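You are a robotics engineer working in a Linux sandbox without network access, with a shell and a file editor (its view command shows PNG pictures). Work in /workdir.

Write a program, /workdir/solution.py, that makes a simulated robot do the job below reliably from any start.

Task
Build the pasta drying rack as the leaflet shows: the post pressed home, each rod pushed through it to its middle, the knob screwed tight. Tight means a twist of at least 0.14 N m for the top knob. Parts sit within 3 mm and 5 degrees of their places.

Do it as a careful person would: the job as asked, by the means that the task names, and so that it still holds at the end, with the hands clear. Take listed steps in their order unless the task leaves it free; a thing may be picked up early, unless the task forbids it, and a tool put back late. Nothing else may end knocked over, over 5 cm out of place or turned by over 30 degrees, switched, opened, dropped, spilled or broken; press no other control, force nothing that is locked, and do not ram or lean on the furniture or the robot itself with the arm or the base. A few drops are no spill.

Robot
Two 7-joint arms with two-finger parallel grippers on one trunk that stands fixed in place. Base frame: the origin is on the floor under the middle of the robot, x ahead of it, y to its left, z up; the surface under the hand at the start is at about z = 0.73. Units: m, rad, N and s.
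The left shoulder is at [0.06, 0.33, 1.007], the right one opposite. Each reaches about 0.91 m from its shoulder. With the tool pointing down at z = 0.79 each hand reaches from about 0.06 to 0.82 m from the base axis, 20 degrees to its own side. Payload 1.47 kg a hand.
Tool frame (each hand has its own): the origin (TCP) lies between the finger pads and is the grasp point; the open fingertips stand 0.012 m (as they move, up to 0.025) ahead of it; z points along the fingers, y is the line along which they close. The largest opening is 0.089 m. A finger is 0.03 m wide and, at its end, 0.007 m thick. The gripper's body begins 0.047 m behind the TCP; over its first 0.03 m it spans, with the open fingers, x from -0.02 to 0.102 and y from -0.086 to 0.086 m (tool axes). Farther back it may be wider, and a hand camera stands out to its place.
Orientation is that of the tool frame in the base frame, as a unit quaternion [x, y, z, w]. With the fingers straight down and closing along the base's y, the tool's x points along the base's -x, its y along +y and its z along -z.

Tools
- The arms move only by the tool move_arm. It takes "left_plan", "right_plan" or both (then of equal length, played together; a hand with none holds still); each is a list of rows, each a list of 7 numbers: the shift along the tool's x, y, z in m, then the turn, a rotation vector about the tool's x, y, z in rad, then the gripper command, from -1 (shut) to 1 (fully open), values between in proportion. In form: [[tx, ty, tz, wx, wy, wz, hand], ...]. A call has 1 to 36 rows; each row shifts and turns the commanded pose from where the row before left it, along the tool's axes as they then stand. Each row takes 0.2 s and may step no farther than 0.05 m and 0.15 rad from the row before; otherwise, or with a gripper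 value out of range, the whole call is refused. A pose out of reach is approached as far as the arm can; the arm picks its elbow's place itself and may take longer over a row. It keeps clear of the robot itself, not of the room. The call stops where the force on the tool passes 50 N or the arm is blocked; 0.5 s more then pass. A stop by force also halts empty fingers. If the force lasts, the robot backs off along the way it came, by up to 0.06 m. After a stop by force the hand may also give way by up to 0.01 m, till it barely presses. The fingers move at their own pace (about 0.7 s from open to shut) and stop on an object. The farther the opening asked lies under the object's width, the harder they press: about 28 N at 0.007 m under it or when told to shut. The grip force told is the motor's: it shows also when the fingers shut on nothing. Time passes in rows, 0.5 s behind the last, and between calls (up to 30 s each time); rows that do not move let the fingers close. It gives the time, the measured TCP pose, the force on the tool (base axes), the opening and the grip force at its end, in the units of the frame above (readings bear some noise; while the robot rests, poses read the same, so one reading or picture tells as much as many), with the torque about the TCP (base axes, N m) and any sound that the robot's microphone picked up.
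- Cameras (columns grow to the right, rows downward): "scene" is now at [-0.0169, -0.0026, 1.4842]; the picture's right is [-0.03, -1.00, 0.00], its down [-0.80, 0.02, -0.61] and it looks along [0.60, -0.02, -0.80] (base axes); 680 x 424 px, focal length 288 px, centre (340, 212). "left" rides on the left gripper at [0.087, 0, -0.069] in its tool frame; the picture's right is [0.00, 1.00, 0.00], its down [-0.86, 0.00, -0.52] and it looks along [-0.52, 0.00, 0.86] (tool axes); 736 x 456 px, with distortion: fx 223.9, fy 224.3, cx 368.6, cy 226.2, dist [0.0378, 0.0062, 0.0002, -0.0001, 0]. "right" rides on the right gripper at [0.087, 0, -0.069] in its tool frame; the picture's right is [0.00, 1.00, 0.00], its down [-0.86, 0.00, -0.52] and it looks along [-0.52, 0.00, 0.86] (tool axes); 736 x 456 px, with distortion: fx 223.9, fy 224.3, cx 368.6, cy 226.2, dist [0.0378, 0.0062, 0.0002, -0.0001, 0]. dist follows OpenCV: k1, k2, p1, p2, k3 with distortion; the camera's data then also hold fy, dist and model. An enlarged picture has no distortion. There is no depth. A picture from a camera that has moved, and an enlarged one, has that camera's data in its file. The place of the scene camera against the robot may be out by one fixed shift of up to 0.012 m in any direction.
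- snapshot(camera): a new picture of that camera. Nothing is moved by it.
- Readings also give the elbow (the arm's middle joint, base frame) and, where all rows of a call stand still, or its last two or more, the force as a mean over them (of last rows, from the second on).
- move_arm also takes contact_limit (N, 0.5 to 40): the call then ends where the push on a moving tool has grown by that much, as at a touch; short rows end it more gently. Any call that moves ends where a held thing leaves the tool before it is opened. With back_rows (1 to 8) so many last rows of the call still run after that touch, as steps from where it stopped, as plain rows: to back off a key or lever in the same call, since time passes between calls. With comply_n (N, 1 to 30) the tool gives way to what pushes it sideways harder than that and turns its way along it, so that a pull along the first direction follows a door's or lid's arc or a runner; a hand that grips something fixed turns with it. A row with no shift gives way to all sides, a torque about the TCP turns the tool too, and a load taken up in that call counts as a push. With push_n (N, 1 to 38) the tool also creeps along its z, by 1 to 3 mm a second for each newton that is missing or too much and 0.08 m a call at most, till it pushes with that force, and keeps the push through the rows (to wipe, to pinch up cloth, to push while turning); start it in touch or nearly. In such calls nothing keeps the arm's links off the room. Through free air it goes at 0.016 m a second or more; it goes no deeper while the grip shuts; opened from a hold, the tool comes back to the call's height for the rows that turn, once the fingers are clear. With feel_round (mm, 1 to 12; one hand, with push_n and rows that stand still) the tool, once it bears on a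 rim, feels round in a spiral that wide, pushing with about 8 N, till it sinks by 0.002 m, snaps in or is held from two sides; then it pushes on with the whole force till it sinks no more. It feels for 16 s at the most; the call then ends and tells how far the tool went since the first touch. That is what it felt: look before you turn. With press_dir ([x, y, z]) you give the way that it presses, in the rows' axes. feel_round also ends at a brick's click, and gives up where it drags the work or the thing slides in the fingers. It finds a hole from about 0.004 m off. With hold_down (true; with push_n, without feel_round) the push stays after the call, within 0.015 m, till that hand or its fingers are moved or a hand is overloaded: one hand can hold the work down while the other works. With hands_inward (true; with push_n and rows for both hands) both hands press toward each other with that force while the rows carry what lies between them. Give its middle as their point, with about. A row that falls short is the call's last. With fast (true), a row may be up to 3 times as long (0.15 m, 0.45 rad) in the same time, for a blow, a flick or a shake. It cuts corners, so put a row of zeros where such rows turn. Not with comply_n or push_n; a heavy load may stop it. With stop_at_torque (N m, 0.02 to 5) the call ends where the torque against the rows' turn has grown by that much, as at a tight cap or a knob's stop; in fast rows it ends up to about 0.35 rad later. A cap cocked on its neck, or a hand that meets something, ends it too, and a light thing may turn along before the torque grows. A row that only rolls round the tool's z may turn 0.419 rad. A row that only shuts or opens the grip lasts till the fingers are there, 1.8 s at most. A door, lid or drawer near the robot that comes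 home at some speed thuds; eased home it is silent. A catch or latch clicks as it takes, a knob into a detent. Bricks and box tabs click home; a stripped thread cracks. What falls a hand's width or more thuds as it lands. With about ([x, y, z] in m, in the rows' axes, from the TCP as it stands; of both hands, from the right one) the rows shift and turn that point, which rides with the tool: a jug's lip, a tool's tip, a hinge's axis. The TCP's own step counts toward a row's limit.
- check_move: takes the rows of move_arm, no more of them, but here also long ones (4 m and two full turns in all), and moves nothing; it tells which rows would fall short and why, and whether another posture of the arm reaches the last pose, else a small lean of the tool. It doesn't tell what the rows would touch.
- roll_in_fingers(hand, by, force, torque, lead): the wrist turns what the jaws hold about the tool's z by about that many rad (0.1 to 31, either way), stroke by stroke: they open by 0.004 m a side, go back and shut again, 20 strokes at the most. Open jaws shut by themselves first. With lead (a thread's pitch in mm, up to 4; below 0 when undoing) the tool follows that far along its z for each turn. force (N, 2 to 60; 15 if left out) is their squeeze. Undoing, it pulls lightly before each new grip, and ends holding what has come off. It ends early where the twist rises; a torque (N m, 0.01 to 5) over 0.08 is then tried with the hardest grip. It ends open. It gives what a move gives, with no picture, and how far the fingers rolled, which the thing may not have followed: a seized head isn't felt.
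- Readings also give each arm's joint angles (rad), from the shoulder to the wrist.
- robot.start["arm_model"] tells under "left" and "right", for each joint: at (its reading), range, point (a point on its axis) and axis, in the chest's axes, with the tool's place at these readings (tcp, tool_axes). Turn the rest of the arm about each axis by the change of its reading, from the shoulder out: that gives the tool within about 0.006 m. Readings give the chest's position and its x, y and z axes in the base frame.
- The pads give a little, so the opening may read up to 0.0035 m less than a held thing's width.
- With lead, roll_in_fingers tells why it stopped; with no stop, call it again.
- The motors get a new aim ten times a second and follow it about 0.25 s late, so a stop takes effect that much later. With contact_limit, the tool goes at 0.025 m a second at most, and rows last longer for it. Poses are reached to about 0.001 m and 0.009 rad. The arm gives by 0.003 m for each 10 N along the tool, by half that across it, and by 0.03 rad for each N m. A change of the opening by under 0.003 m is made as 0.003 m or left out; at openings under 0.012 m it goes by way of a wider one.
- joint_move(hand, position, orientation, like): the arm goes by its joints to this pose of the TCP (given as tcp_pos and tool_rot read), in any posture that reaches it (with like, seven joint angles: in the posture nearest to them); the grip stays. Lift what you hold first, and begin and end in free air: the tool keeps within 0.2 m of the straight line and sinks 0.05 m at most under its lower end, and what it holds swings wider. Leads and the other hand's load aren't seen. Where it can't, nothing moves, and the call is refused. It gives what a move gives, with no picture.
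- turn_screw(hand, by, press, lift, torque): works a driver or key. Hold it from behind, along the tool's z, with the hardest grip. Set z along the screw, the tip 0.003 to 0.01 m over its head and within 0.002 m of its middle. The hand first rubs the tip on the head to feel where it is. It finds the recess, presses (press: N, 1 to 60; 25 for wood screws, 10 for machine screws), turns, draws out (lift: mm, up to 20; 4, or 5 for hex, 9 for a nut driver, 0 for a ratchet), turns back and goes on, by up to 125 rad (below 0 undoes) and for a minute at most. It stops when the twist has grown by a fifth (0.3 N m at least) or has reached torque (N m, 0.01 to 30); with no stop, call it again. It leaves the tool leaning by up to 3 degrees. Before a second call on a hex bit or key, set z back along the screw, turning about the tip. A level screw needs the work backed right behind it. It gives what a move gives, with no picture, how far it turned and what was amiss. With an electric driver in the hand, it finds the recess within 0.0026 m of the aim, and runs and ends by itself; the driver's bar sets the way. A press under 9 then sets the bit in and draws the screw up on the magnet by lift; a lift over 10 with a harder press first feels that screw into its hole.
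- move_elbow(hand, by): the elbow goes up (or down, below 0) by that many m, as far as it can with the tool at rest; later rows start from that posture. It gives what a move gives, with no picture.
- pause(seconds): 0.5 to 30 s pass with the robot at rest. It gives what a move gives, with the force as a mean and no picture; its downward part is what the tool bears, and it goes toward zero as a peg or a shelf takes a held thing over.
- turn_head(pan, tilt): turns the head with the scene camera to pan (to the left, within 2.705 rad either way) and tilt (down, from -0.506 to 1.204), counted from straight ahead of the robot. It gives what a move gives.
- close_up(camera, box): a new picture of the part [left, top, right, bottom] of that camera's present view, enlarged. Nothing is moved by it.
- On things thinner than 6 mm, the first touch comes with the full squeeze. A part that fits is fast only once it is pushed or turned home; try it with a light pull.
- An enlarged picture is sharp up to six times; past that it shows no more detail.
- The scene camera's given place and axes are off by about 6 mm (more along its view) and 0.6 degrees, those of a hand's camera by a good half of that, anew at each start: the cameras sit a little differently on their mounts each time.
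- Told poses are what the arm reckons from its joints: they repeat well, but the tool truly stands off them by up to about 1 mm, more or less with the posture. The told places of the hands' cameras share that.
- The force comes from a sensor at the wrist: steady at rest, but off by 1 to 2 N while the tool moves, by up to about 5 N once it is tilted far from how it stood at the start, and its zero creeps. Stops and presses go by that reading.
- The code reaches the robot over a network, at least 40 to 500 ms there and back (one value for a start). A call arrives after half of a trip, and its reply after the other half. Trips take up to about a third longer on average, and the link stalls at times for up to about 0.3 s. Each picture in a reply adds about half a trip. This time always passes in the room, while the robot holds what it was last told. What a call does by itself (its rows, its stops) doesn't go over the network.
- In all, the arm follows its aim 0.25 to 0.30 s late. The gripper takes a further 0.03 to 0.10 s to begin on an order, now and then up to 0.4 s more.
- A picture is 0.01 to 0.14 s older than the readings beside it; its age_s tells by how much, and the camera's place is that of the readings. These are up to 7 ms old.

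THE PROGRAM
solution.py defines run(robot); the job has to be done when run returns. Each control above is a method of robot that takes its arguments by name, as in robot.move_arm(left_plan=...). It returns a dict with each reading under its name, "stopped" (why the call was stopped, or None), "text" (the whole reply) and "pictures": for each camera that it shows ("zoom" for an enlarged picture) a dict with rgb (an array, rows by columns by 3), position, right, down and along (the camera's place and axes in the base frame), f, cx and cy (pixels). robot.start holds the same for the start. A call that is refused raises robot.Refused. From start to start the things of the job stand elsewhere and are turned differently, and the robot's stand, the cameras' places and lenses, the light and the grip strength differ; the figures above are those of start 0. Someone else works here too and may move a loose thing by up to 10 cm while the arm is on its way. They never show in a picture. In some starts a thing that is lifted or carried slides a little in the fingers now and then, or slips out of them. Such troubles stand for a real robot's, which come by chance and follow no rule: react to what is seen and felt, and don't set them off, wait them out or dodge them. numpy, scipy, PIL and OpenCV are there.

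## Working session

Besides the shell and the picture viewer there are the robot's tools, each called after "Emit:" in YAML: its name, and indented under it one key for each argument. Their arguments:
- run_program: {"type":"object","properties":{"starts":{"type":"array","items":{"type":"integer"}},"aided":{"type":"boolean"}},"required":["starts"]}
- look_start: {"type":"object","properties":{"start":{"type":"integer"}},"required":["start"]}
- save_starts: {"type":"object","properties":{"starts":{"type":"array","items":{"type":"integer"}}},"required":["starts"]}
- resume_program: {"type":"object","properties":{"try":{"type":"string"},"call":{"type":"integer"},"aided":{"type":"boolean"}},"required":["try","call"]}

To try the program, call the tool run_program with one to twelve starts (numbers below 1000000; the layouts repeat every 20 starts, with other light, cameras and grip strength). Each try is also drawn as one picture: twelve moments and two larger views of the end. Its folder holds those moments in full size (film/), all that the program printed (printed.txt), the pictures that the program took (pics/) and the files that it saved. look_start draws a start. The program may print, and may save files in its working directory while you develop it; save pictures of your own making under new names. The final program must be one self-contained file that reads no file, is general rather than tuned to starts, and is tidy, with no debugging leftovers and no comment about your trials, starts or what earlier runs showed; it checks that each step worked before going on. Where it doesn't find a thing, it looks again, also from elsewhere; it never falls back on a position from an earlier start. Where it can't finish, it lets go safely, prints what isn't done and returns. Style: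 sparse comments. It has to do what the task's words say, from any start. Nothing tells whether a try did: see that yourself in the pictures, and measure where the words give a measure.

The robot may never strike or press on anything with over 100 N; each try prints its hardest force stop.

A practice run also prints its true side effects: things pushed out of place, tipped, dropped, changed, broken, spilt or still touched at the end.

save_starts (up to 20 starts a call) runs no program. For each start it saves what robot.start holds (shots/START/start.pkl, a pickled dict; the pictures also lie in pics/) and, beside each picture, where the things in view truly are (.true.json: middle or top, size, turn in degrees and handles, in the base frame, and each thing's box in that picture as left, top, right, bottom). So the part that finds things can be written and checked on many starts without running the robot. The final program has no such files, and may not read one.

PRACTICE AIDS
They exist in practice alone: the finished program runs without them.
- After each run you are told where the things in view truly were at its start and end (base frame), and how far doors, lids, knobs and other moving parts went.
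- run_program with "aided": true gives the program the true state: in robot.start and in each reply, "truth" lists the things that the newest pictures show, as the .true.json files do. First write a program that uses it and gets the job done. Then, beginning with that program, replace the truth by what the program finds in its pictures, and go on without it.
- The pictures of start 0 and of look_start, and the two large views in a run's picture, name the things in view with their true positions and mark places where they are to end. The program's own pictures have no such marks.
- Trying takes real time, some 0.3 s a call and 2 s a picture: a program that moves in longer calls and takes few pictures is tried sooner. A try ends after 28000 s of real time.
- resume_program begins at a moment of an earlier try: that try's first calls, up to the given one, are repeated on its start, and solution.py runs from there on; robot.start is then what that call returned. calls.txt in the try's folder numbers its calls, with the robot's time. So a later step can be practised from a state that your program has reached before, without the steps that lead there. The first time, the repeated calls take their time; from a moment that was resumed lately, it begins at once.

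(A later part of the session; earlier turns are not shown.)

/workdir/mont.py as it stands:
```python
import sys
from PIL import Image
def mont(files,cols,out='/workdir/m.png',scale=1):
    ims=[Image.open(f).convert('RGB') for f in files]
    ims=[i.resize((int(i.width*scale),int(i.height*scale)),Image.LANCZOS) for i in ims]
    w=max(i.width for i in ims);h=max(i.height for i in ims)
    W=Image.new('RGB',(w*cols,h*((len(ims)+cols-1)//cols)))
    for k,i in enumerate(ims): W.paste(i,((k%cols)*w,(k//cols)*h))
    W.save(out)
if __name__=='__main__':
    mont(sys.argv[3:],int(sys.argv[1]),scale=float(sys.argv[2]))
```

```bash
cd /workdir && cat dev/dbg0.py dev/dbg1.py dev/draw.py dev/x1.py lg.sh dev/kin.py dev/col.py; ls runs; ls runs/008_start7
```

```text
import pickle as _pk, time as _time
from PIL import Image as _Image
np.set_printoptions(precision=4, suppress=True, linewidth=200)
_LOG = None
def log(*a):
    global _LOG
    if _LOG is None: _LOG = open('log.txt', 'w')
    print(*a, file=_LOG); _LOG.flush()
class Spy:
    def __init__(s, r): s.r = r; s.start = r.start; s.Refused = r.Refused; s.n = 0; s.last = r.start; s.npic = 0; s.truth = r.start.get('truth')
    def __getattr__(s, name):
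        f = getattr(s.r, name)
        def call(**kw):
            s.n += 1
            try: r = f(**kw)
            except s.r.Refused as e:
                log(f'#{s.n} {name} REFUSED {e}'); raise
            if r.get('truth'): s.truth = r['truth']
            if name in ('snapshot', 'close_up'):
                s.npic += 1
                log(f"#{s.n} pic{s.npic} {kw['camera']}")
            elif name == 'check_move':
                log(f'#{s.n} check', r['text'])
            else:
                s.last = r
                hs = [h for h in ('left', 'right') if h + '_plan' in kw or kw.get('hand') == h] or ['left', 'right']
                known = ('tcp_pos','tool_rot','contact_force','mean force','wrist_torque','opening','finger_force','joint angles','elbow','chest ','head pan','joints allow')
                extra = [l for l in r['text'].split('\n') if not any(k in l.split(':')[0] for k in known) and not l.startswith('t:')]
                for h in hs:
                    o = ' '.join(f'{k}={np.round(v, 2) if k in ("press_dir", "by") else v}' for k, v in kw.items() if not k.endswith('_plan') and k not in ('position', 'orientation', 'like', 'hand'))
                    extra = [e.replace('the force on the tool changed by as much as was asked; the commanded pose now lies on the row\'s line, as far along as the tool got', 'touch') for e in extra]
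                    log(f"#{s.n} t={r['t']} {name if name != 'move_arm' else ''} {h[0].upper()} n={len(kw.get(h + '_plan', []))} {o or ''} p={r[h + '_tcp_pos']} F={r.get(h + '_mean force', r[h + '_contact_force'])} T={r[h + '_wrist_torque']} op={r[h + '_opening']}/{r[h + '_finger_force']} q={[round(v, 1) for v in r[h + '_joint angles']]} {extra or ''}")
            return r
        return call

_n = [0]
_fit = fit
def fit(scenes, reach=8 * MM):
    t = _time.process_time(); _fit(scenes, reach); _last[:] = [scenes]
_last = [None]
def show(tag, scenes=None):
    scenes = scenes or _last[0]
    _n[0] += 1
    for k, (v, b) in enumerate(scenes):
        draw(v, b, f'd{_n[0]:03d}_{tag}_{k}.jpg')
    log(f'  d{_n[0]:03d}', tag, [[round(float(match(v, x, b)), 2) for x in b] for v, b in scenes])
def _hook(cls, name, after):
    f = getattr(cls, name)
    def g(self, *a, **k):
        try: r = f(self, *a, **k)
        except Trouble as e:
            log('  TROUBLE in', name, e)
            if _last[0] and name in ('take', 'in_hand', 'calibrate', 'sight'): show('bad_' + name)
            raise
        after(self, r, *a, **k); return r
    setattr(cls, name, g)
def _ex(self, r, arm, shape, *a):
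    log('  examine', NAMES[shape], None if r is None else (six(r[0]), middle(shape, r[0])))
    if r is None and _last[0]: show('bad_examine')
_hook(Job, 'examine', _ex)
_hook(Job, 'take', lambda self, r, arm, shape, *a: r is not None and (log('  held', six(r)), show('take')))
_hook(Job, 'in_hand', lambda self, r, arm, shape, held, *a, **k: (log('  in hand', six(inv(held) @ r)), show('inhand')))
_hook(Job, 'sight', lambda self, r, arm, shape, held, *a, **k: (log('  sight: held moved', six(inv(held) @ r), 'rack', six(self.rack.T), 'rel', six(inv(self.rack.T) @ arm.tcp @ r)), show('sight')))
_hook(Job, 'calibrate', lambda self, r, *a: (log('  calib', six(self.rack.T), {n: six(inv(self.eyes.nominal[n]) @ m.T) for n, m in self.eyes.mount.items()}), show('calib')))
_hook(Job, 'mate', lambda self, r, arm, home, *a, **k: log('  mate end', six(inv(home) @ arm.tcp)))
_hook(Arm, 'trim', lambda self, r, goal, *a, **k: log('  trim', six(inv(goal) @ self.tcp)))
_run = run
def run(robot):
    import traceback
    try: _run(Spy(robot))
    except Exception:
        log(traceback.format_exc()); print(traceback.format_exc()[-600:])
def draw(view, bodies, name=None, marks=True):
    im = np.clip(view.rgb, 0, 255).astype(np.uint8).copy()
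    for body in bodies:
        e = find_edges(view, body, bodies + view.hands, 0.7 * MM, False)
        if not e: continue
        r, X, uv, d = residuals(view, body, e)
        ok = (np.abs(r) < np.hypot(1.0, 0.5 * MM * e['scale'])) & (e['weight'] > 0.3)
        for p, o in zip(uv, ok):
            cv2.circle(im, (int(round(p[0] * 8)), int(round(p[1] * 8))), 8, (0, 255, 0) if o else (255, 0, 0), -1, cv2.LINE_AA, 3)
    if name: cv2.imwrite(name, im[..., ::-1], [cv2.IMWRITE_JPEG_QUALITY, 88])
    return im
def sheet(ims, cols=2, scale=1, out='/workdir/m.png'):
    w = max(i.shape[1] for i in ims); h = max(i.shape[0] for i in ims)
    W = np.zeros((h * ((len(ims) + cols - 1) // cols), w * cols, 3), np.uint8)
    for k, i in enumerate(ims): W[(k // cols) * h:, (k % cols) * w:][:i.shape[0], :i.shape[1]] = i
    cv2.imwrite(out, cv2.resize(W, None, fx=scale, fy=scale, interpolation=cv2.INTER_AREA)[..., ::-1])
def six(T): return np.round(np.r_[T[:3, 3] * 1000, rotvec(T[:3, :3]) / DEG], 2)
def run(robot):
    robot = Spy(robot)
    st = _pk.load(open('/workdir/shots/7/start.pkl', 'rb'))
    robot.start = dict(st, **robot.start)
    L, R = Arm(robot, 'left'), Arm(robot, 'right')
    R.width = 0
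    out = toward(94.9 * DEG)
    def tr():
        r = robot.snapshot(camera='left')
        log('   ', [t['centre'] for t in r['truth'] if 'post' == t['name'][-4:] or 'lower' in t['name'] or (t['centre'][2] > 0.8 and 'rod' in t['name'])])
    L.width = 0
    def go(d, z=0): L.move(pose(-out * d + EZ * z) @ L.aim, step=0.002, contact_limit=20, rest=3)
    for z in (-0.0015, -0.003):
        log('==== z', z)
        go(-0.005); go(0, z)
        for i in range(9):
            go(0.002)
            if L.tcp[1, 3] < 0.051: break
        tr()
        go(-0.001, -z); tr()
        for i in range(5): go(-0.003)
        tr()
        go((L.tcp[:3, 3] - [0.472, 0.0553, 0.9]) @ out)
#!/bin/bash
# lg.sh run from to
d=$(ls -d /workdir/runs/$1*); awk -v a=${2:-0} -v b=${3:-99999} '{ if (match($0,/^#[0-9]+/)) n=substr($0,2,RLENGTH-1)+0; if (n>=a && n<=b) print }' $d/log.txt | grep -v '^#[0-9]* pic' | sed 's/array(//g; s/, /,/g; s/  */ /g' | cut -c1-${4:-330}
import numpy as np,pickle
from scipy.spatial.transform import Rotation as Rot
from scipy.optimize import least_squares
def rv(w): return Rot.from_rotvec(np.asarray(w,float)).as_matrix()
def logr(R): return Rot.from_matrix(R).as_rotvec()
def rz(a): return rv([0,0,a])
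DOWN=np.diag([-1.,1,-1])
S=pickle.load(open('/workdir/shots/0/start.pkl','rb'))
def rod(a,t):
    K=np.array([[0,-a[2],a[1]],[a[2],0,-a[0]],[-a[1],a[0],0]])
    return np.eye(3)+np.sin(t)*K+(1-np.cos(t))*K@K
def fk(h,q):
    m=S['arm_model'][h];R=np.eye(3);t=np.array([0,0,1.007]);P=[];A=[]
    for i in range(7):
        p=np.array(m['point'][i]);a=np.array(m['axis'][i]);a=a/np.linalg.norm(a)
        P.append(R@p+t);A.append(R@a)
        Q=rod(a,q[i]-m['at'][i]);t=t+R@(p-Q@p);R=R@Q
    return R@np.array(m['tcp'])+t,R@np.array(m['tool_axes']).T,np.array(P),np.array(A)
RNG=np.array(S['arm_model']['left']['range'])
def ik(h,p,R,q,it=40):
    q=np.array(q,float)
    for k in range(it):
        t,Q,P,A=fk(h,q)
        e=np.r_[p-t,0.3*logr(R@Q.T)]
        if np.linalg.norm(e)<1e-4: break
        J=np.vstack([np.cross(A,t-P).T,0.3*A.T])
        d=J.T@np.linalg.solve(J@J.T+1e-4*np.eye(6),e)
        q+=d*min(1,0.5/np.abs(d).max())
    else: return None
    q=(q-RNG.mean(1)+np.pi)%(2*np.pi)-np.pi+RNG.mean(1)
    return q
def margin(q): return np.minimum(q-RNG[:,0],RNG[:,1]-q).min()
def sols(h,p,R,n=60,seed=0):
    rs=np.random.RandomState(seed);out=[]
    for i in range(n):
        q=ik(h,np.array(p),R,rs.uniform(RNG[:,0],RNG[:,1]))
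        if q is not None and margin(q)>0: out.append(q)
    return out
def tool(az,tilt):
    # az: azimuth of the camera side; tilt>0: fingers point away from the camera side
    return rz(az-np.pi)@rv([0,-tilt,0])@DOWN
if __name__=='__main__':
    np.set_printoptions(precision=2,suppress=True,linewidth=200)
    def show(h,p,R,k=5):
        s=[q for q in sols(h,p,R,120) if abs(q[4])<2.2 and fk(h,q)[2][3][2]>0.95]
        print(h,p,len(s))
        s.sort(key=lambda q:-margin(q))
        for q in s[:1]+s[len(s)//3:][:1]+s[2*len(s)//3:][:1]: print('   ',q,'m %.2f'%margin(q),'elbow',fk(h,q)[2][3],'wrist',fk(h,q)[2][4])
    print(tool(np.pi,0.4))
    for p in [(0.335,0.464,0.765),(0.335,0.33,0.765),(0.335,0.224,0.765),(0.385,0.074,0.765),(0.535,0.024,0.765),(0.535,0.364,0.765)]:
        show('left',p,tool(np.pi,0.4))
import sys; sys.path.insert(0,'/workdir/dev')
from lib0 import *
import json,cv2
np.set_printoptions(precision=2,suppress=True,linewidth=200)
def things(s):
    T={}
    for c in ['scene','left','right']:
        for t in json.load(open(f'/workdir/shots/{s}/pics/000_{c}.true.json'))['things']:
            T.setdefault(t['name'],{})[tuple(t['centre'])]=t
    return {k:list(v.values()) for k,v in T.items()}
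def feat(rgb):
    L=np.log(rgb.astype(np.float32)+4)
    return np.stack([L.mean(-1),L[...,0]-L[...,1],L[...,1]-L[...,2]],-1)
if __name__=='__main__':
  for s in range(0,20,2):
    st=pickle.load(open(f'/workdir/shots/{s}/start.pkl','rb'));T=things(s)
    for c in ['scene','left','right']:
        pic=st['pictures'][c];F=feat(cv2.GaussianBlur(pic['rgb'],(0,0),0.7))
        def samp(X):
            uv=np.round(proj(pic,np.array(X))).astype(int);ok=(uv[:,0]>=0)&(uv[:,0]<F.shape[1])&(uv[:,1]>=0)&(uv[:,1]<F.shape[0])
            return np.median(F[uv[ok,1],uv[ok,0]],0) if ok.sum() else np.full(3,np.nan)
        f=T['lower rack foot'][0];fc=np.array(f['centre']);a=np.radians(f['yaw']);d=np.array([np.cos(a),np.sin(a),0])
        tab=samp([[fc[0]+x,fc[1]+y,0.73] for x in(-0.13,-0.1,-0.07) for y in(-0.08,-0.04,0.04,0.08)])
        ft=samp([fc+d*t+[0,0,0.012] for t in(-0.1,-0.08,-0.06,-0.04,0.04,0.06,0.08,0.1)])
        pc=np.array(T['drilled post'][0]['centre']);po=samp([pc+[t,0,0] for t in np.arange(-0.12,0.03,0.02)])
        bo=samp([pc+[t,0.045,-0.024] for t in np.arange(-0.16,0.1,0.02)])
        print(s,c,'table',tab,'foot',ft-tab,'post',po-tab,'board',bo-tab)
002_start7
003_start7
004_start7
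005_start7
006_start7
007_start7
008_start7
009_start7
010_start7
011_start7
012_start7
013_start7
014_start7
calls.txt
d001_take_0.jpg
d001_take_1.jpg
d002_inhand_0.jpg
d003_calib_0.jpg
d003_calib_1.jpg
d003_calib_10.jpg
d003_calib_2.jpg
d003_calib_3.jpg
d003_calib_4.jpg
d003_calib_5.jpg
d003_calib_6.jpg
d003_calib_7.jpg
d003_calib_8.jpg
d003_calib_9.jpg
d004_take_0.jpg
d004_take_1.jpg
d005_inhand_0.jpg
d006_sight_0.jpg
d006_sight_1.jpg
d007_sight_0.jpg
d007_sight_1.jpg
d008_take_0.jpg
d008_take_1.jpg
d009_inhand_0.jpg
d010_sight_0.jpg
d010_sight_1.jpg
d010_sight_2.jpg
d011_sight_0.jpg
d011_sight_1.jpg
d012_bad_take_0.jpg
d012_bad_take_1.jpg
d013_bad_take_0.jpg
d013_bad_take_1.jpg
d014_take_0.jpg
d014_take_1.jpg
d015_sight_0.jpg
d015_sight_1.jpg
d015_sight_2.jpg
d016_sight_0.jpg
d016_sight_1.jpg
d016_sight_2.jpg
film
film.png
log.txt
pics
printed.txt
solution.py
```

View /workdir/start0/pics/000_scene.png

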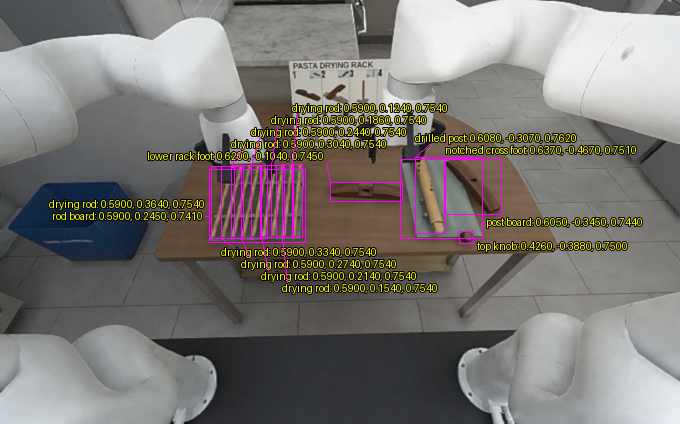

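View /workdir/runs/008_start7/film.png

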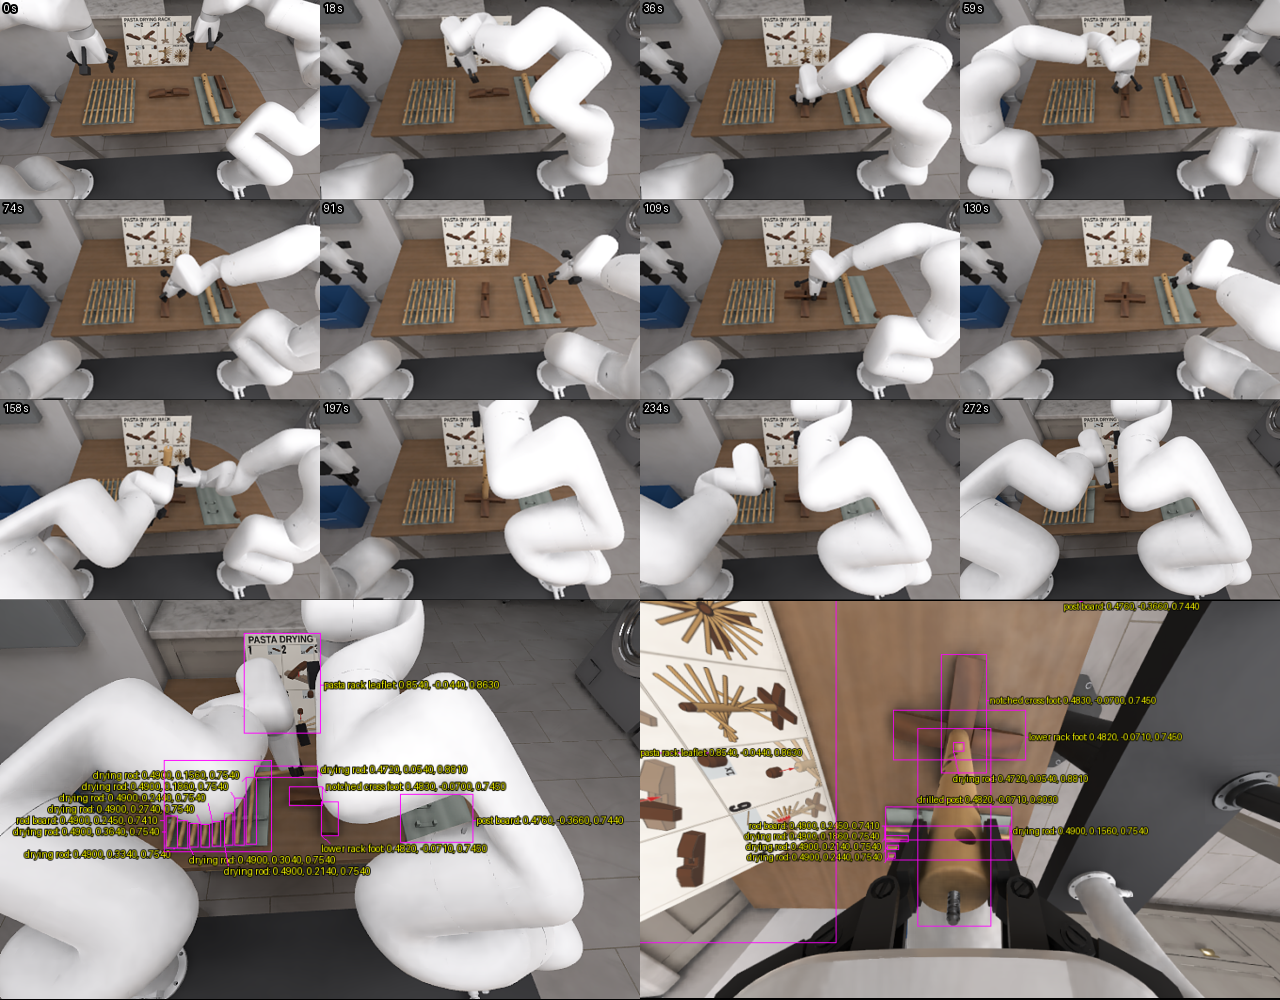

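```bash
cd /workdir && ./lg.sh 008 95 174 260
```

```text
#96 t=161.1 L n=10 p=[0.4534,0.1416,0.8444] F=[0.45,-0.05,0.13] T=[0.0,0.01,0.0] op=0.0092/0.0 q=[-1.3,-0.5,1.8,2.2,0.2,0.9,0.1] 
 sight: held moved [ 0.08 1.09 1. 0.27 -0.23 -0.06] rack [482.8 -71.25 729.97 -0.18 -0.16 175.13] rel [-0.85 -0.97 67.64 -0.11 0.13 0.23]
 d010 sight [[0.89,0.0,0.0],[0.3,0.9,0.0],[0.84,0.97,0.95]]
#99 t=163.1 R n=3 p=[0.4813,-0.0749,0.9388] F=[0.0,-0.19,-2.0] T=[-0.01,0.01,-0.01] op=0.0353/27.8 q=[-0.4,0.3,0.5,2.4,1.7,1.4,-2.7] 
#100 t=164.3 R n=3 p=[0.4801,-0.0749,0.9393] F=[0.03,-0.11,-1.84] T=[-0.02,0.01,0.0] op=0.0353/27.6 q=[-0.4,0.3,0.5,2.4,1.7,1.4,-2.7] 
#101 t=165.6 R n=3 p=[0.4811,-0.0749,0.9389] F=[0.19,-0.12,-1.47] T=[-0.08,0.03,0.04] op=0.0353/27.8 q=[-0.4,0.3,0.5,2.4,1.8,1.4,-2.7] 
 trim [-0.27 0.33 -0.07 -0.28 0.07 -0.18]
#102 t=166.9 L n=3 p=[0.4533,0.1414,0.8444] F=[-0.02,-0.16,0.12] T=[0.02,-0.02,-0.01] op=0.0092/0.0 q=[-1.3,-0.5,1.8,2.2,0.2,0.9,0.1] 
 sight: held moved [-0.47 0.08 0.35 -0.05 -0.08 0.08] rack [483.47 -71.27 730.67 -0.17 -0.15 175.17] rel [-0.67 0.03 60.39 -0.11 0.11 -0.25]
 d011 sight [[0.7,0.81,0.0],[0.78,0.97,0.96]]
#105 t=168.9 R n=3 p=[0.481,-0.0739,0.9384] F=[-0.05,-0.03,-1.68] T=[-0.05,0.02,-0.01] op=0.0353/27.6 q=[-0.4,0.3,0.5,2.4,1.8,1.4,-2.7] 
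#106 t=170.2 R n=3 p=[0.481,-0.0753,0.9381] F=[-0.35,0.0,-1.53] T=[-0.05,0.02,-0.05] op=0.0353/28.3 q=[-0.4,0.3,0.5,2.4,1.7,1.4,-2.7] 
#107 t=171.5 R n=3 p=[0.4811,-0.0743,0.9379] F=[0.15,0.01,-1.94] T=[0.01,0.01,0.01] op=0.0353/27.5 q=[-0.4,0.3,0.5,2.4,1.8,1.4,-2.7] 
#108 t=172.8 R n=3 p=[0.4809,-0.0744,0.9392] F=[-0.01,0.11,-1.95] T=[0.0,0.01,-0.01] op=0.0353/27.2 q=[-0.4,0.3,0.5,2.4,1.7,1.4,-2.7] 
 trim [ 0.88 0.07 0.15 0.05 -0.19 0.05]
#109 t=176.7 R n=16 contact_limit=5 p=[0.4814,-0.0742,0.9106] F=[-0.1,0.0,0.4] T=[-0.02,0.04,0.0] op=0.0353/27.5 q=[-0.4,0.4,0.5,2.4,1.7,1.3,-2.8] ['stopped in row 16 (right hand): touch']
#110 t=179.4 R n=10 push_n=25 press_dir=[-1. -0.01 -0.01] p=[0.4822,-0.0738,0.9085] F=[-2.69,-2.28,20.14] T=[0.18,0.31,-0.04] op=0.0356/27.9 q=[-0.4,0.4,0.5,2.4,1.7,1.4,-2.8] ['heard: snap']
 mate end [-0.03 1.22 0.98 0.16 0.64 -0.1 ]
#111 t=181.5 R n=1 p=[0.4822,-0.0739,0.9084] F=[0.09,-0.1,0.4] T=[-0.04,0.01,0.01] op=0.0888/0.2 q=[-0.4,0.4,0.5,2.4,1.7,1.4,-2.8] 
#112 t=182.6 R n=2 p=[0.469,-0.1334,0.8993] F=[0.2,0.0,0.5] T=[-0.06,0.03,0.03] op=0.0888/0.0 q=[-0.5,0.4,0.4,2.4,1.6,1.4,-2.8] 
#113 t=183.6 R n=1 p=[0.471,-0.133,0.9079] F=[0.3,-0.1,0.6] T=[-0.06,0.02,0.04] op=0.0888/0.0 q=[-0.5,0.4,0.4,2.4,1.6,1.4,-2.8] 
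#114 t=186.8 L n=13 p=[0.3893,0.4497,1.0496] F=[0.0,-0.4,-0.3] T=[0.05,0.0,-0.02] op=0.0092/0.2 q=[-0.8,-0.5,0.4,2.2,0.2,1.4,-0.5] 
#115 t=187.9 R n=2 p=[0.4618,-0.1814,0.906] F=[-0.2,0.3,0.1] T=[0.0,0.0,-0.05] op=0.0888/0.0 q=[-0.6,0.4,0.3,2.4,1.5,1.5,-2.8] 
#116 t=189.2 R n=3 p=[0.4622,-0.1817,1.0264] F=[-0.2,0.1,-0.2] T=[0.04,0.0,-0.02] op=0.0888/0.1 q=[-0.6,-0.0,0.3,2.5,1.5,1.6,-2.5] 
#117 t=193.0 R n=16 p=[0.3919,-0.4501,1.0511] F=[0.3,-0.1,0.4] T=[0.03,0.04,0.0] op=0.0888/0.0 q=[-1.0,-0.5,0.5,2.2,0.2,1.4,-0.6] 
#118 t=193.9 R n=1 p=[0.3897,-0.4496,1.0487] F=[0.3,0.1,0.2] T=[-0.01,0.03,0.0] op=0.0888/0.0 q=[-1.0,-0.5,0.5,2.2,0.2,1.4,-0.6] 
#119 t=197.2 R n=13 p=[0.4826,-0.071,1.1141] F=[0.3,-0.1,0.3] T=[0.01,0.03,0.0] op=0.07/0.0 q=[-1.5,-0.8,1.3,1.5,0.8,1.8,1.5] 
#120 t=200.7 R n=4 contact_limit=6 p=[0.482,-0.0714,1.0439] F=[0.4,0.2,0.6] T=[-0.02,0.05,0.01] op=0.07/0.0 q=[-1.4,-0.8,1.4,1.7,0.8,1.7,1.4] 
#121 t=202.0 R n=3 p=[0.482,-0.0714,1.0441] F=[0.42,0.15,0.59] T=[-0.01,0.06,0.01] op=0.07/0.2 q=[-1.4,-0.8,1.4,1.7,0.8,1.7,1.4] 
#122 t=203.3 R n=3 p=[0.4828,-0.0717,1.0461] F=[0.2,0.36,0.17] T=[-0.04,0.03,0.0] op=0.07/0.1 q=[-1.4,-0.8,1.3,1.7,0.8,1.6,1.4] 
#123 t=204.6 R n=3 p=[0.4831,-0.0717,1.0451] F=[0.43,0.05,0.47] T=[0.01,0.06,0.0] op=0.07/0.2 q=[-1.4,-0.8,1.4,1.7,0.8,1.7,1.4] 
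#124 t=205.9 R n=3 p=[0.4828,-0.0715,1.046] F=[0.49,-0.18,0.43] T=[0.04,0.06,0.0] op=0.07/0.0 q=[-1.4,-0.8,1.4,1.7,0.8,1.7,1.4] 
 trim [-0.28 0.01 -0.33 -0.18 0.32 -0.1 ]
#125 t=207.7 R n=1 p=[0.4828,-0.0715,1.046] F=[0.44,-0.2,0.4] T=[0.05,0.07,0.0] op=0.0356/28.2 q=[-1.4,-0.8,1.4,1.7,0.8,1.7,1.4] 
#126 t=208.8 R n=2 p=[0.4828,-0.0715,1.046] F=[0.5,-0.2,0.3] T=[0.04,0.06,-0.01] op=0.0356/28.2 q=[-1.4,-0.8,1.4,1.7,0.8,1.7,1.4] 
#127 t=210.3 R n=4 p=[0.4829,-0.0715,1.046] F=[-0.55,-0.03,5.77] T=[0.02,0.17,-0.01] op=0.0356/28.3 q=[-1.4,-0.8,1.4,1.7,0.8,1.7,1.4] 
#129 t=214.0 L n=10 p=[0.4204,0.1267,0.9309] F=[-0.1,-0.1,0.0] T=[0.02,-0.02,-0.01] op=0.0211/0.2 q=[-0.6,-0.7,1.1,2.5,0.7,0.8,0.1] 
 examine rod ([489.59,123.1 ,753.89, 69.22, 69.24, 69.33]),[0.4896,0.1231,0.7539]))
#132 t=217.1 L n=5 p=[0.4717,0.1232,0.8369] F=[0.1,-0.4,-0.2] T=[0.06,0.02,-0.02] op=0.0211/0.0 q=[-1.7,-0.5,2.1,2.0,0.6,1.1,0.0] 
#134 t=221.0 L n=4 contact_limit=6 p=[0.4585,0.1239,0.7752] F=[-0.2,-0.3,-0.3] T=[0.05,-0.02,-0.02] op=0.0211/0.1 q=[-1.8,-0.6,2.2,2.1,0.7,1.0,-0.1] ['stopped in row 4 (left hand): touch']
#135 t=221.9 L n=1 p=[0.4585,0.1239,0.7753] F=[-0.13,-0.33,-0.48] T=[0.06,-0.01,-0.03] op=0.0211/0.0 q=[-1.8,-0.6,2.2,2.1,0.7,1.0,-0.1] 
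#136 t=222.9 L n=2 p=[0.4722,0.123,0.8445] F=[-0.2,-0.6,-0.2] T=[0.1,-0.02,-0.02] op=0.0211/0.1 q=[-1.7,-0.5,2.0,2.0,0.6,1.1,0.0] 
 TROUBLE in take the grasp missed
 d012 bad_take [[0.96],[0.95]]
#138 t=226.2 L n=7 p=[0.2931,0.1271,0.9318] F=[0.0,-0.1,0.2] T=[0.03,0.0,-0.02] op=0.0211/0.0 q=[-0.1,-1.1,0.9,2.8,0.7,1.0,0.2] 
 examine rod ([360. ,156.26,753.11, 69.21, 68.92, 69.23]),[0.36 ,0.1563,0.7531]))
#141 t=229.2 L n=5 p=[0.3413,0.1556,0.8361] F=[-0.1,-0.6,-0.5] T=[0.08,0.0,-0.02] op=0.0211/0.2 q=[-0.7,-0.3,1.2,2.5,0.5,0.9,0.2] 
 TROUBLE in take it has moved
 d013 bad_take [[0.65],[0.54]]
#144 t=232.4 L n=6 p=[0.4215,0.1265,0.9312] F=[-0.1,-0.1,0.1] T=[0.03,-0.02,-0.01] op=0.0211/0.1 q=[-0.5,-0.6,1.1,2.5,0.6,0.8,0.1] 
 examine rod ([490.54,123.22,754.96, 69.35, 69.38, 69.25]),[0.4905,0.1232,0.755 ]))
#147 t=235.5 L n=5 p=[0.473,0.1229,0.8382] F=[-0.2,-0.7,-0.4] T=[0.1,-0.02,-0.03] op=0.0211/0.1 q=[-1.8,-0.5,2.1,2.0,0.6,1.1,0.0] 
#149 t=239.2 L n=5 contact_limit=6 p=[0.4578,0.1231,0.7684] F=[-0.3,-0.2,-0.3] T=[0.04,-0.04,-0.02] op=0.0211/0.0 q=[-1.8,-0.6,2.2,2.1,0.7,1.0,-0.1] 
#150 t=240.5 L n=1 p=[0.4577,0.1231,0.7683] F=[-0.26,-0.29,-0.35] T=[0.05,-0.01,-0.02] op=0.0116/28.1 q=[-1.8,-0.6,2.2,2.1,0.7,1.0,-0.1] 
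 held [ 34.31 0.16 7.1 -77.83 77.59 -63.26]
 d014 take [[0.96],[0.95]]
#151 t=242.1 L n=4 p=[0.4578,0.1228,0.7985] F=[-0.3,-0.3,-0.6] T=[0.06,-0.02,-0.02] op=0.0116/27.7 q=[-1.8,-0.6,2.1,2.1,0.6,1.0,-0.0] 
#152 t=246.5 L n=19 p=[0.4696,0.0939,0.9271] F=[0.0,-0.2,-0.6] T=[0.02,0.0,0.0] op=0.0116/27.7 q=[-1.2,-0.5,1.5,2.2,0.8,1.1,1.6] 
#153 t=248.4 L n=6 p=[0.4707,0.0762,0.8966] F=[-0.09,-0.18,-0.48] T=[0.01,-0.04,0.0] op=0.0116/27.5 q=[-1.3,-0.5,1.6,2.2,0.9,1.0,1.6] 
#154 t=249.7 L n=3 p=[0.4708,0.0751,0.8978] F=[-0.11,-0.07,-0.46] T=[-0.01,-0.01,-0.01] op=0.0116/27.9 q=[-1.3,-0.5,1.6,2.2,0.9,1.0,1.6] 
#155 t=251.0 L n=3 p=[0.47,0.0761,0.8976] F=[-0.15,-0.06,-0.46] T=[0.01,-0.03,-0.01] op=0.0116/27.8 q=[-1.3,-0.5,1.6,2.2,0.9,1.0,1.6] 
#156 t=252.3 L n=3 p=[0.47,0.0762,0.8964] F=[-0.05,-0.13,-0.43] T=[0.02,-0.02,-0.01] op=0.0116/27.9 q=[-1.3,-0.5,1.6,2.2,0.9,1.0,1.6] 
 trim [ 0.65 -0.17 0.71 -0.09 0.15 -0.35]
 sight: held moved [0.56 1.04 1.92 0.13 0.34 0.03] rack [482.53 -71.75 730.18 -0.13 -0.06 174.88] rel [ 32.13 -179.85 153.45 89.64 8.49 8.49]
 d015 sight [[0.95,0.86,0.2,0.91],[0.94,0.0,0.5,0.82],[0.58,0.43,0.0,0.59]]
#160 t=254.6 L n=3 p=[0.4709,0.0663,0.8953] F=[-0.13,-0.17,-0.51] T=[-0.01,-0.01,-0.01] op=0.0116/27.7 q=[-1.3,-0.5,1.7,2.1,0.9,1.0,1.6] 
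 trim [-0.21 0.13 0.23 -0.09 0.07 -0.32]
 sight: held moved [-0.11 0.2 0.99 0.08 0.01 -0.01] rack [482.55 -71.73 730.46 -0.16 -0.03 174.87] rel [ 30.14 -171.04 152.35 89.72 8.16 8.1 ]
 d016 sight [[0.95,0.86,0.25,0.89],[0.94,0.0,0.5,0.82],[0.58,0.44,0.0,0.52]]
#164 t=256.9 L n=3 p=[0.4709,0.0635,0.8952] F=[-0.13,-0.11,-0.53] T=[0.0,-0.02,-0.01] op=0.0116/28.5 q=[-1.3,-0.6,1.7,2.1,0.9,1.0,1.6] 
#165 t=258.4 L n=3 p=[0.4709,0.0635,0.8952] F=[-0.19,-0.12,-0.53] T=[0.01,0.0,-0.01] op=0.0116/28.0 q=[-1.3,-0.6,1.7,2.1,0.9,1.0,1.6] 
 trim [-0.06 -0. 0.28 0.06 -0.07 0.13]
#166 t=260.2 L n=6 contact_limit=12 p=[0.4717,0.0579,0.8958] F=[-0.32,-0.01,0.17] T=[-0.03,-0.04,-0.01] op=0.0116/27.9 q=[-1.3,-0.6,1.7,2.1,0.9,1.0,1.6] 
#167 t=262.1 L n=6 contact_limit=12 p=[0.472,0.0518,0.8958] F=[-0.15,-0.25,-0.06] T=[-0.05,-0.02,-0.02] op=0.0116/27.9 q=[-1.3,-0.6,1.7,2.1,0.9,1.0,1.6] 
#168 t=264.0 L n=6 contact_limit=12 p=[0.4723,0.0457,0.8956] F=[-0.23,-0.18,-0.14] T=[-0.05,-0.03,-0.01] op=0.0116/27.6 q=[-1.3,-0.6,1.7,2.1,0.9,1.0,1.6] 
#169 t=265.9 L n=6 contact_limit=12 p=[0.4731,0.0393,0.8958] F=[-0.1,0.06,-0.27] T=[-0.01,-0.02,0.0] op=0.0116/27.1 q=[-1.3,-0.6,1.7,2.1,0.9,1.0,1.6] 
#170 t=267.8 L n=6 contact_limit=12 p=[0.4733,0.0332,0.8959] F=[0.06,0.02,-0.24] T=[0.0,-0.06,0.04] op=0.0116/28.1 q=[-1.3,-0.6,1.7,2.1,0.9,1.1,1.6] 
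#171 t=269.9 L n=7 contact_limit=12 p=[0.4738,0.0272,0.8958] F=[0.01,-0.02,-0.44] T=[-0.01,-0.06,0.03] op=0.0116/28.3 q=[-1.3,-0.6,1.7,2.1,0.9,1.1,1.6] 
#172 t=271.8 L n=6 contact_limit=12 p=[0.4743,0.0209,0.896] F=[0.1,-0.02,-0.18] T=[0.0,-0.04,0.04] op=0.0116/27.8 q=[-1.3,-0.6,1.8,2.0,0.9,1.1,1.6] 
```

```bash
cd /workdir && python3 mont.py 2 0.8 runs/008_start7/d010_sight_0.jpg runs/008_start7/d010_sight_1.jpg runs/008_start7/d010_sight_2.jpg runs/008_start7/d015_sight_0.jpg runs/008_start7/d015_sight_1.jpg runs/008_start7/d009_inhand_0.jpg
```

```text
(no output)
```

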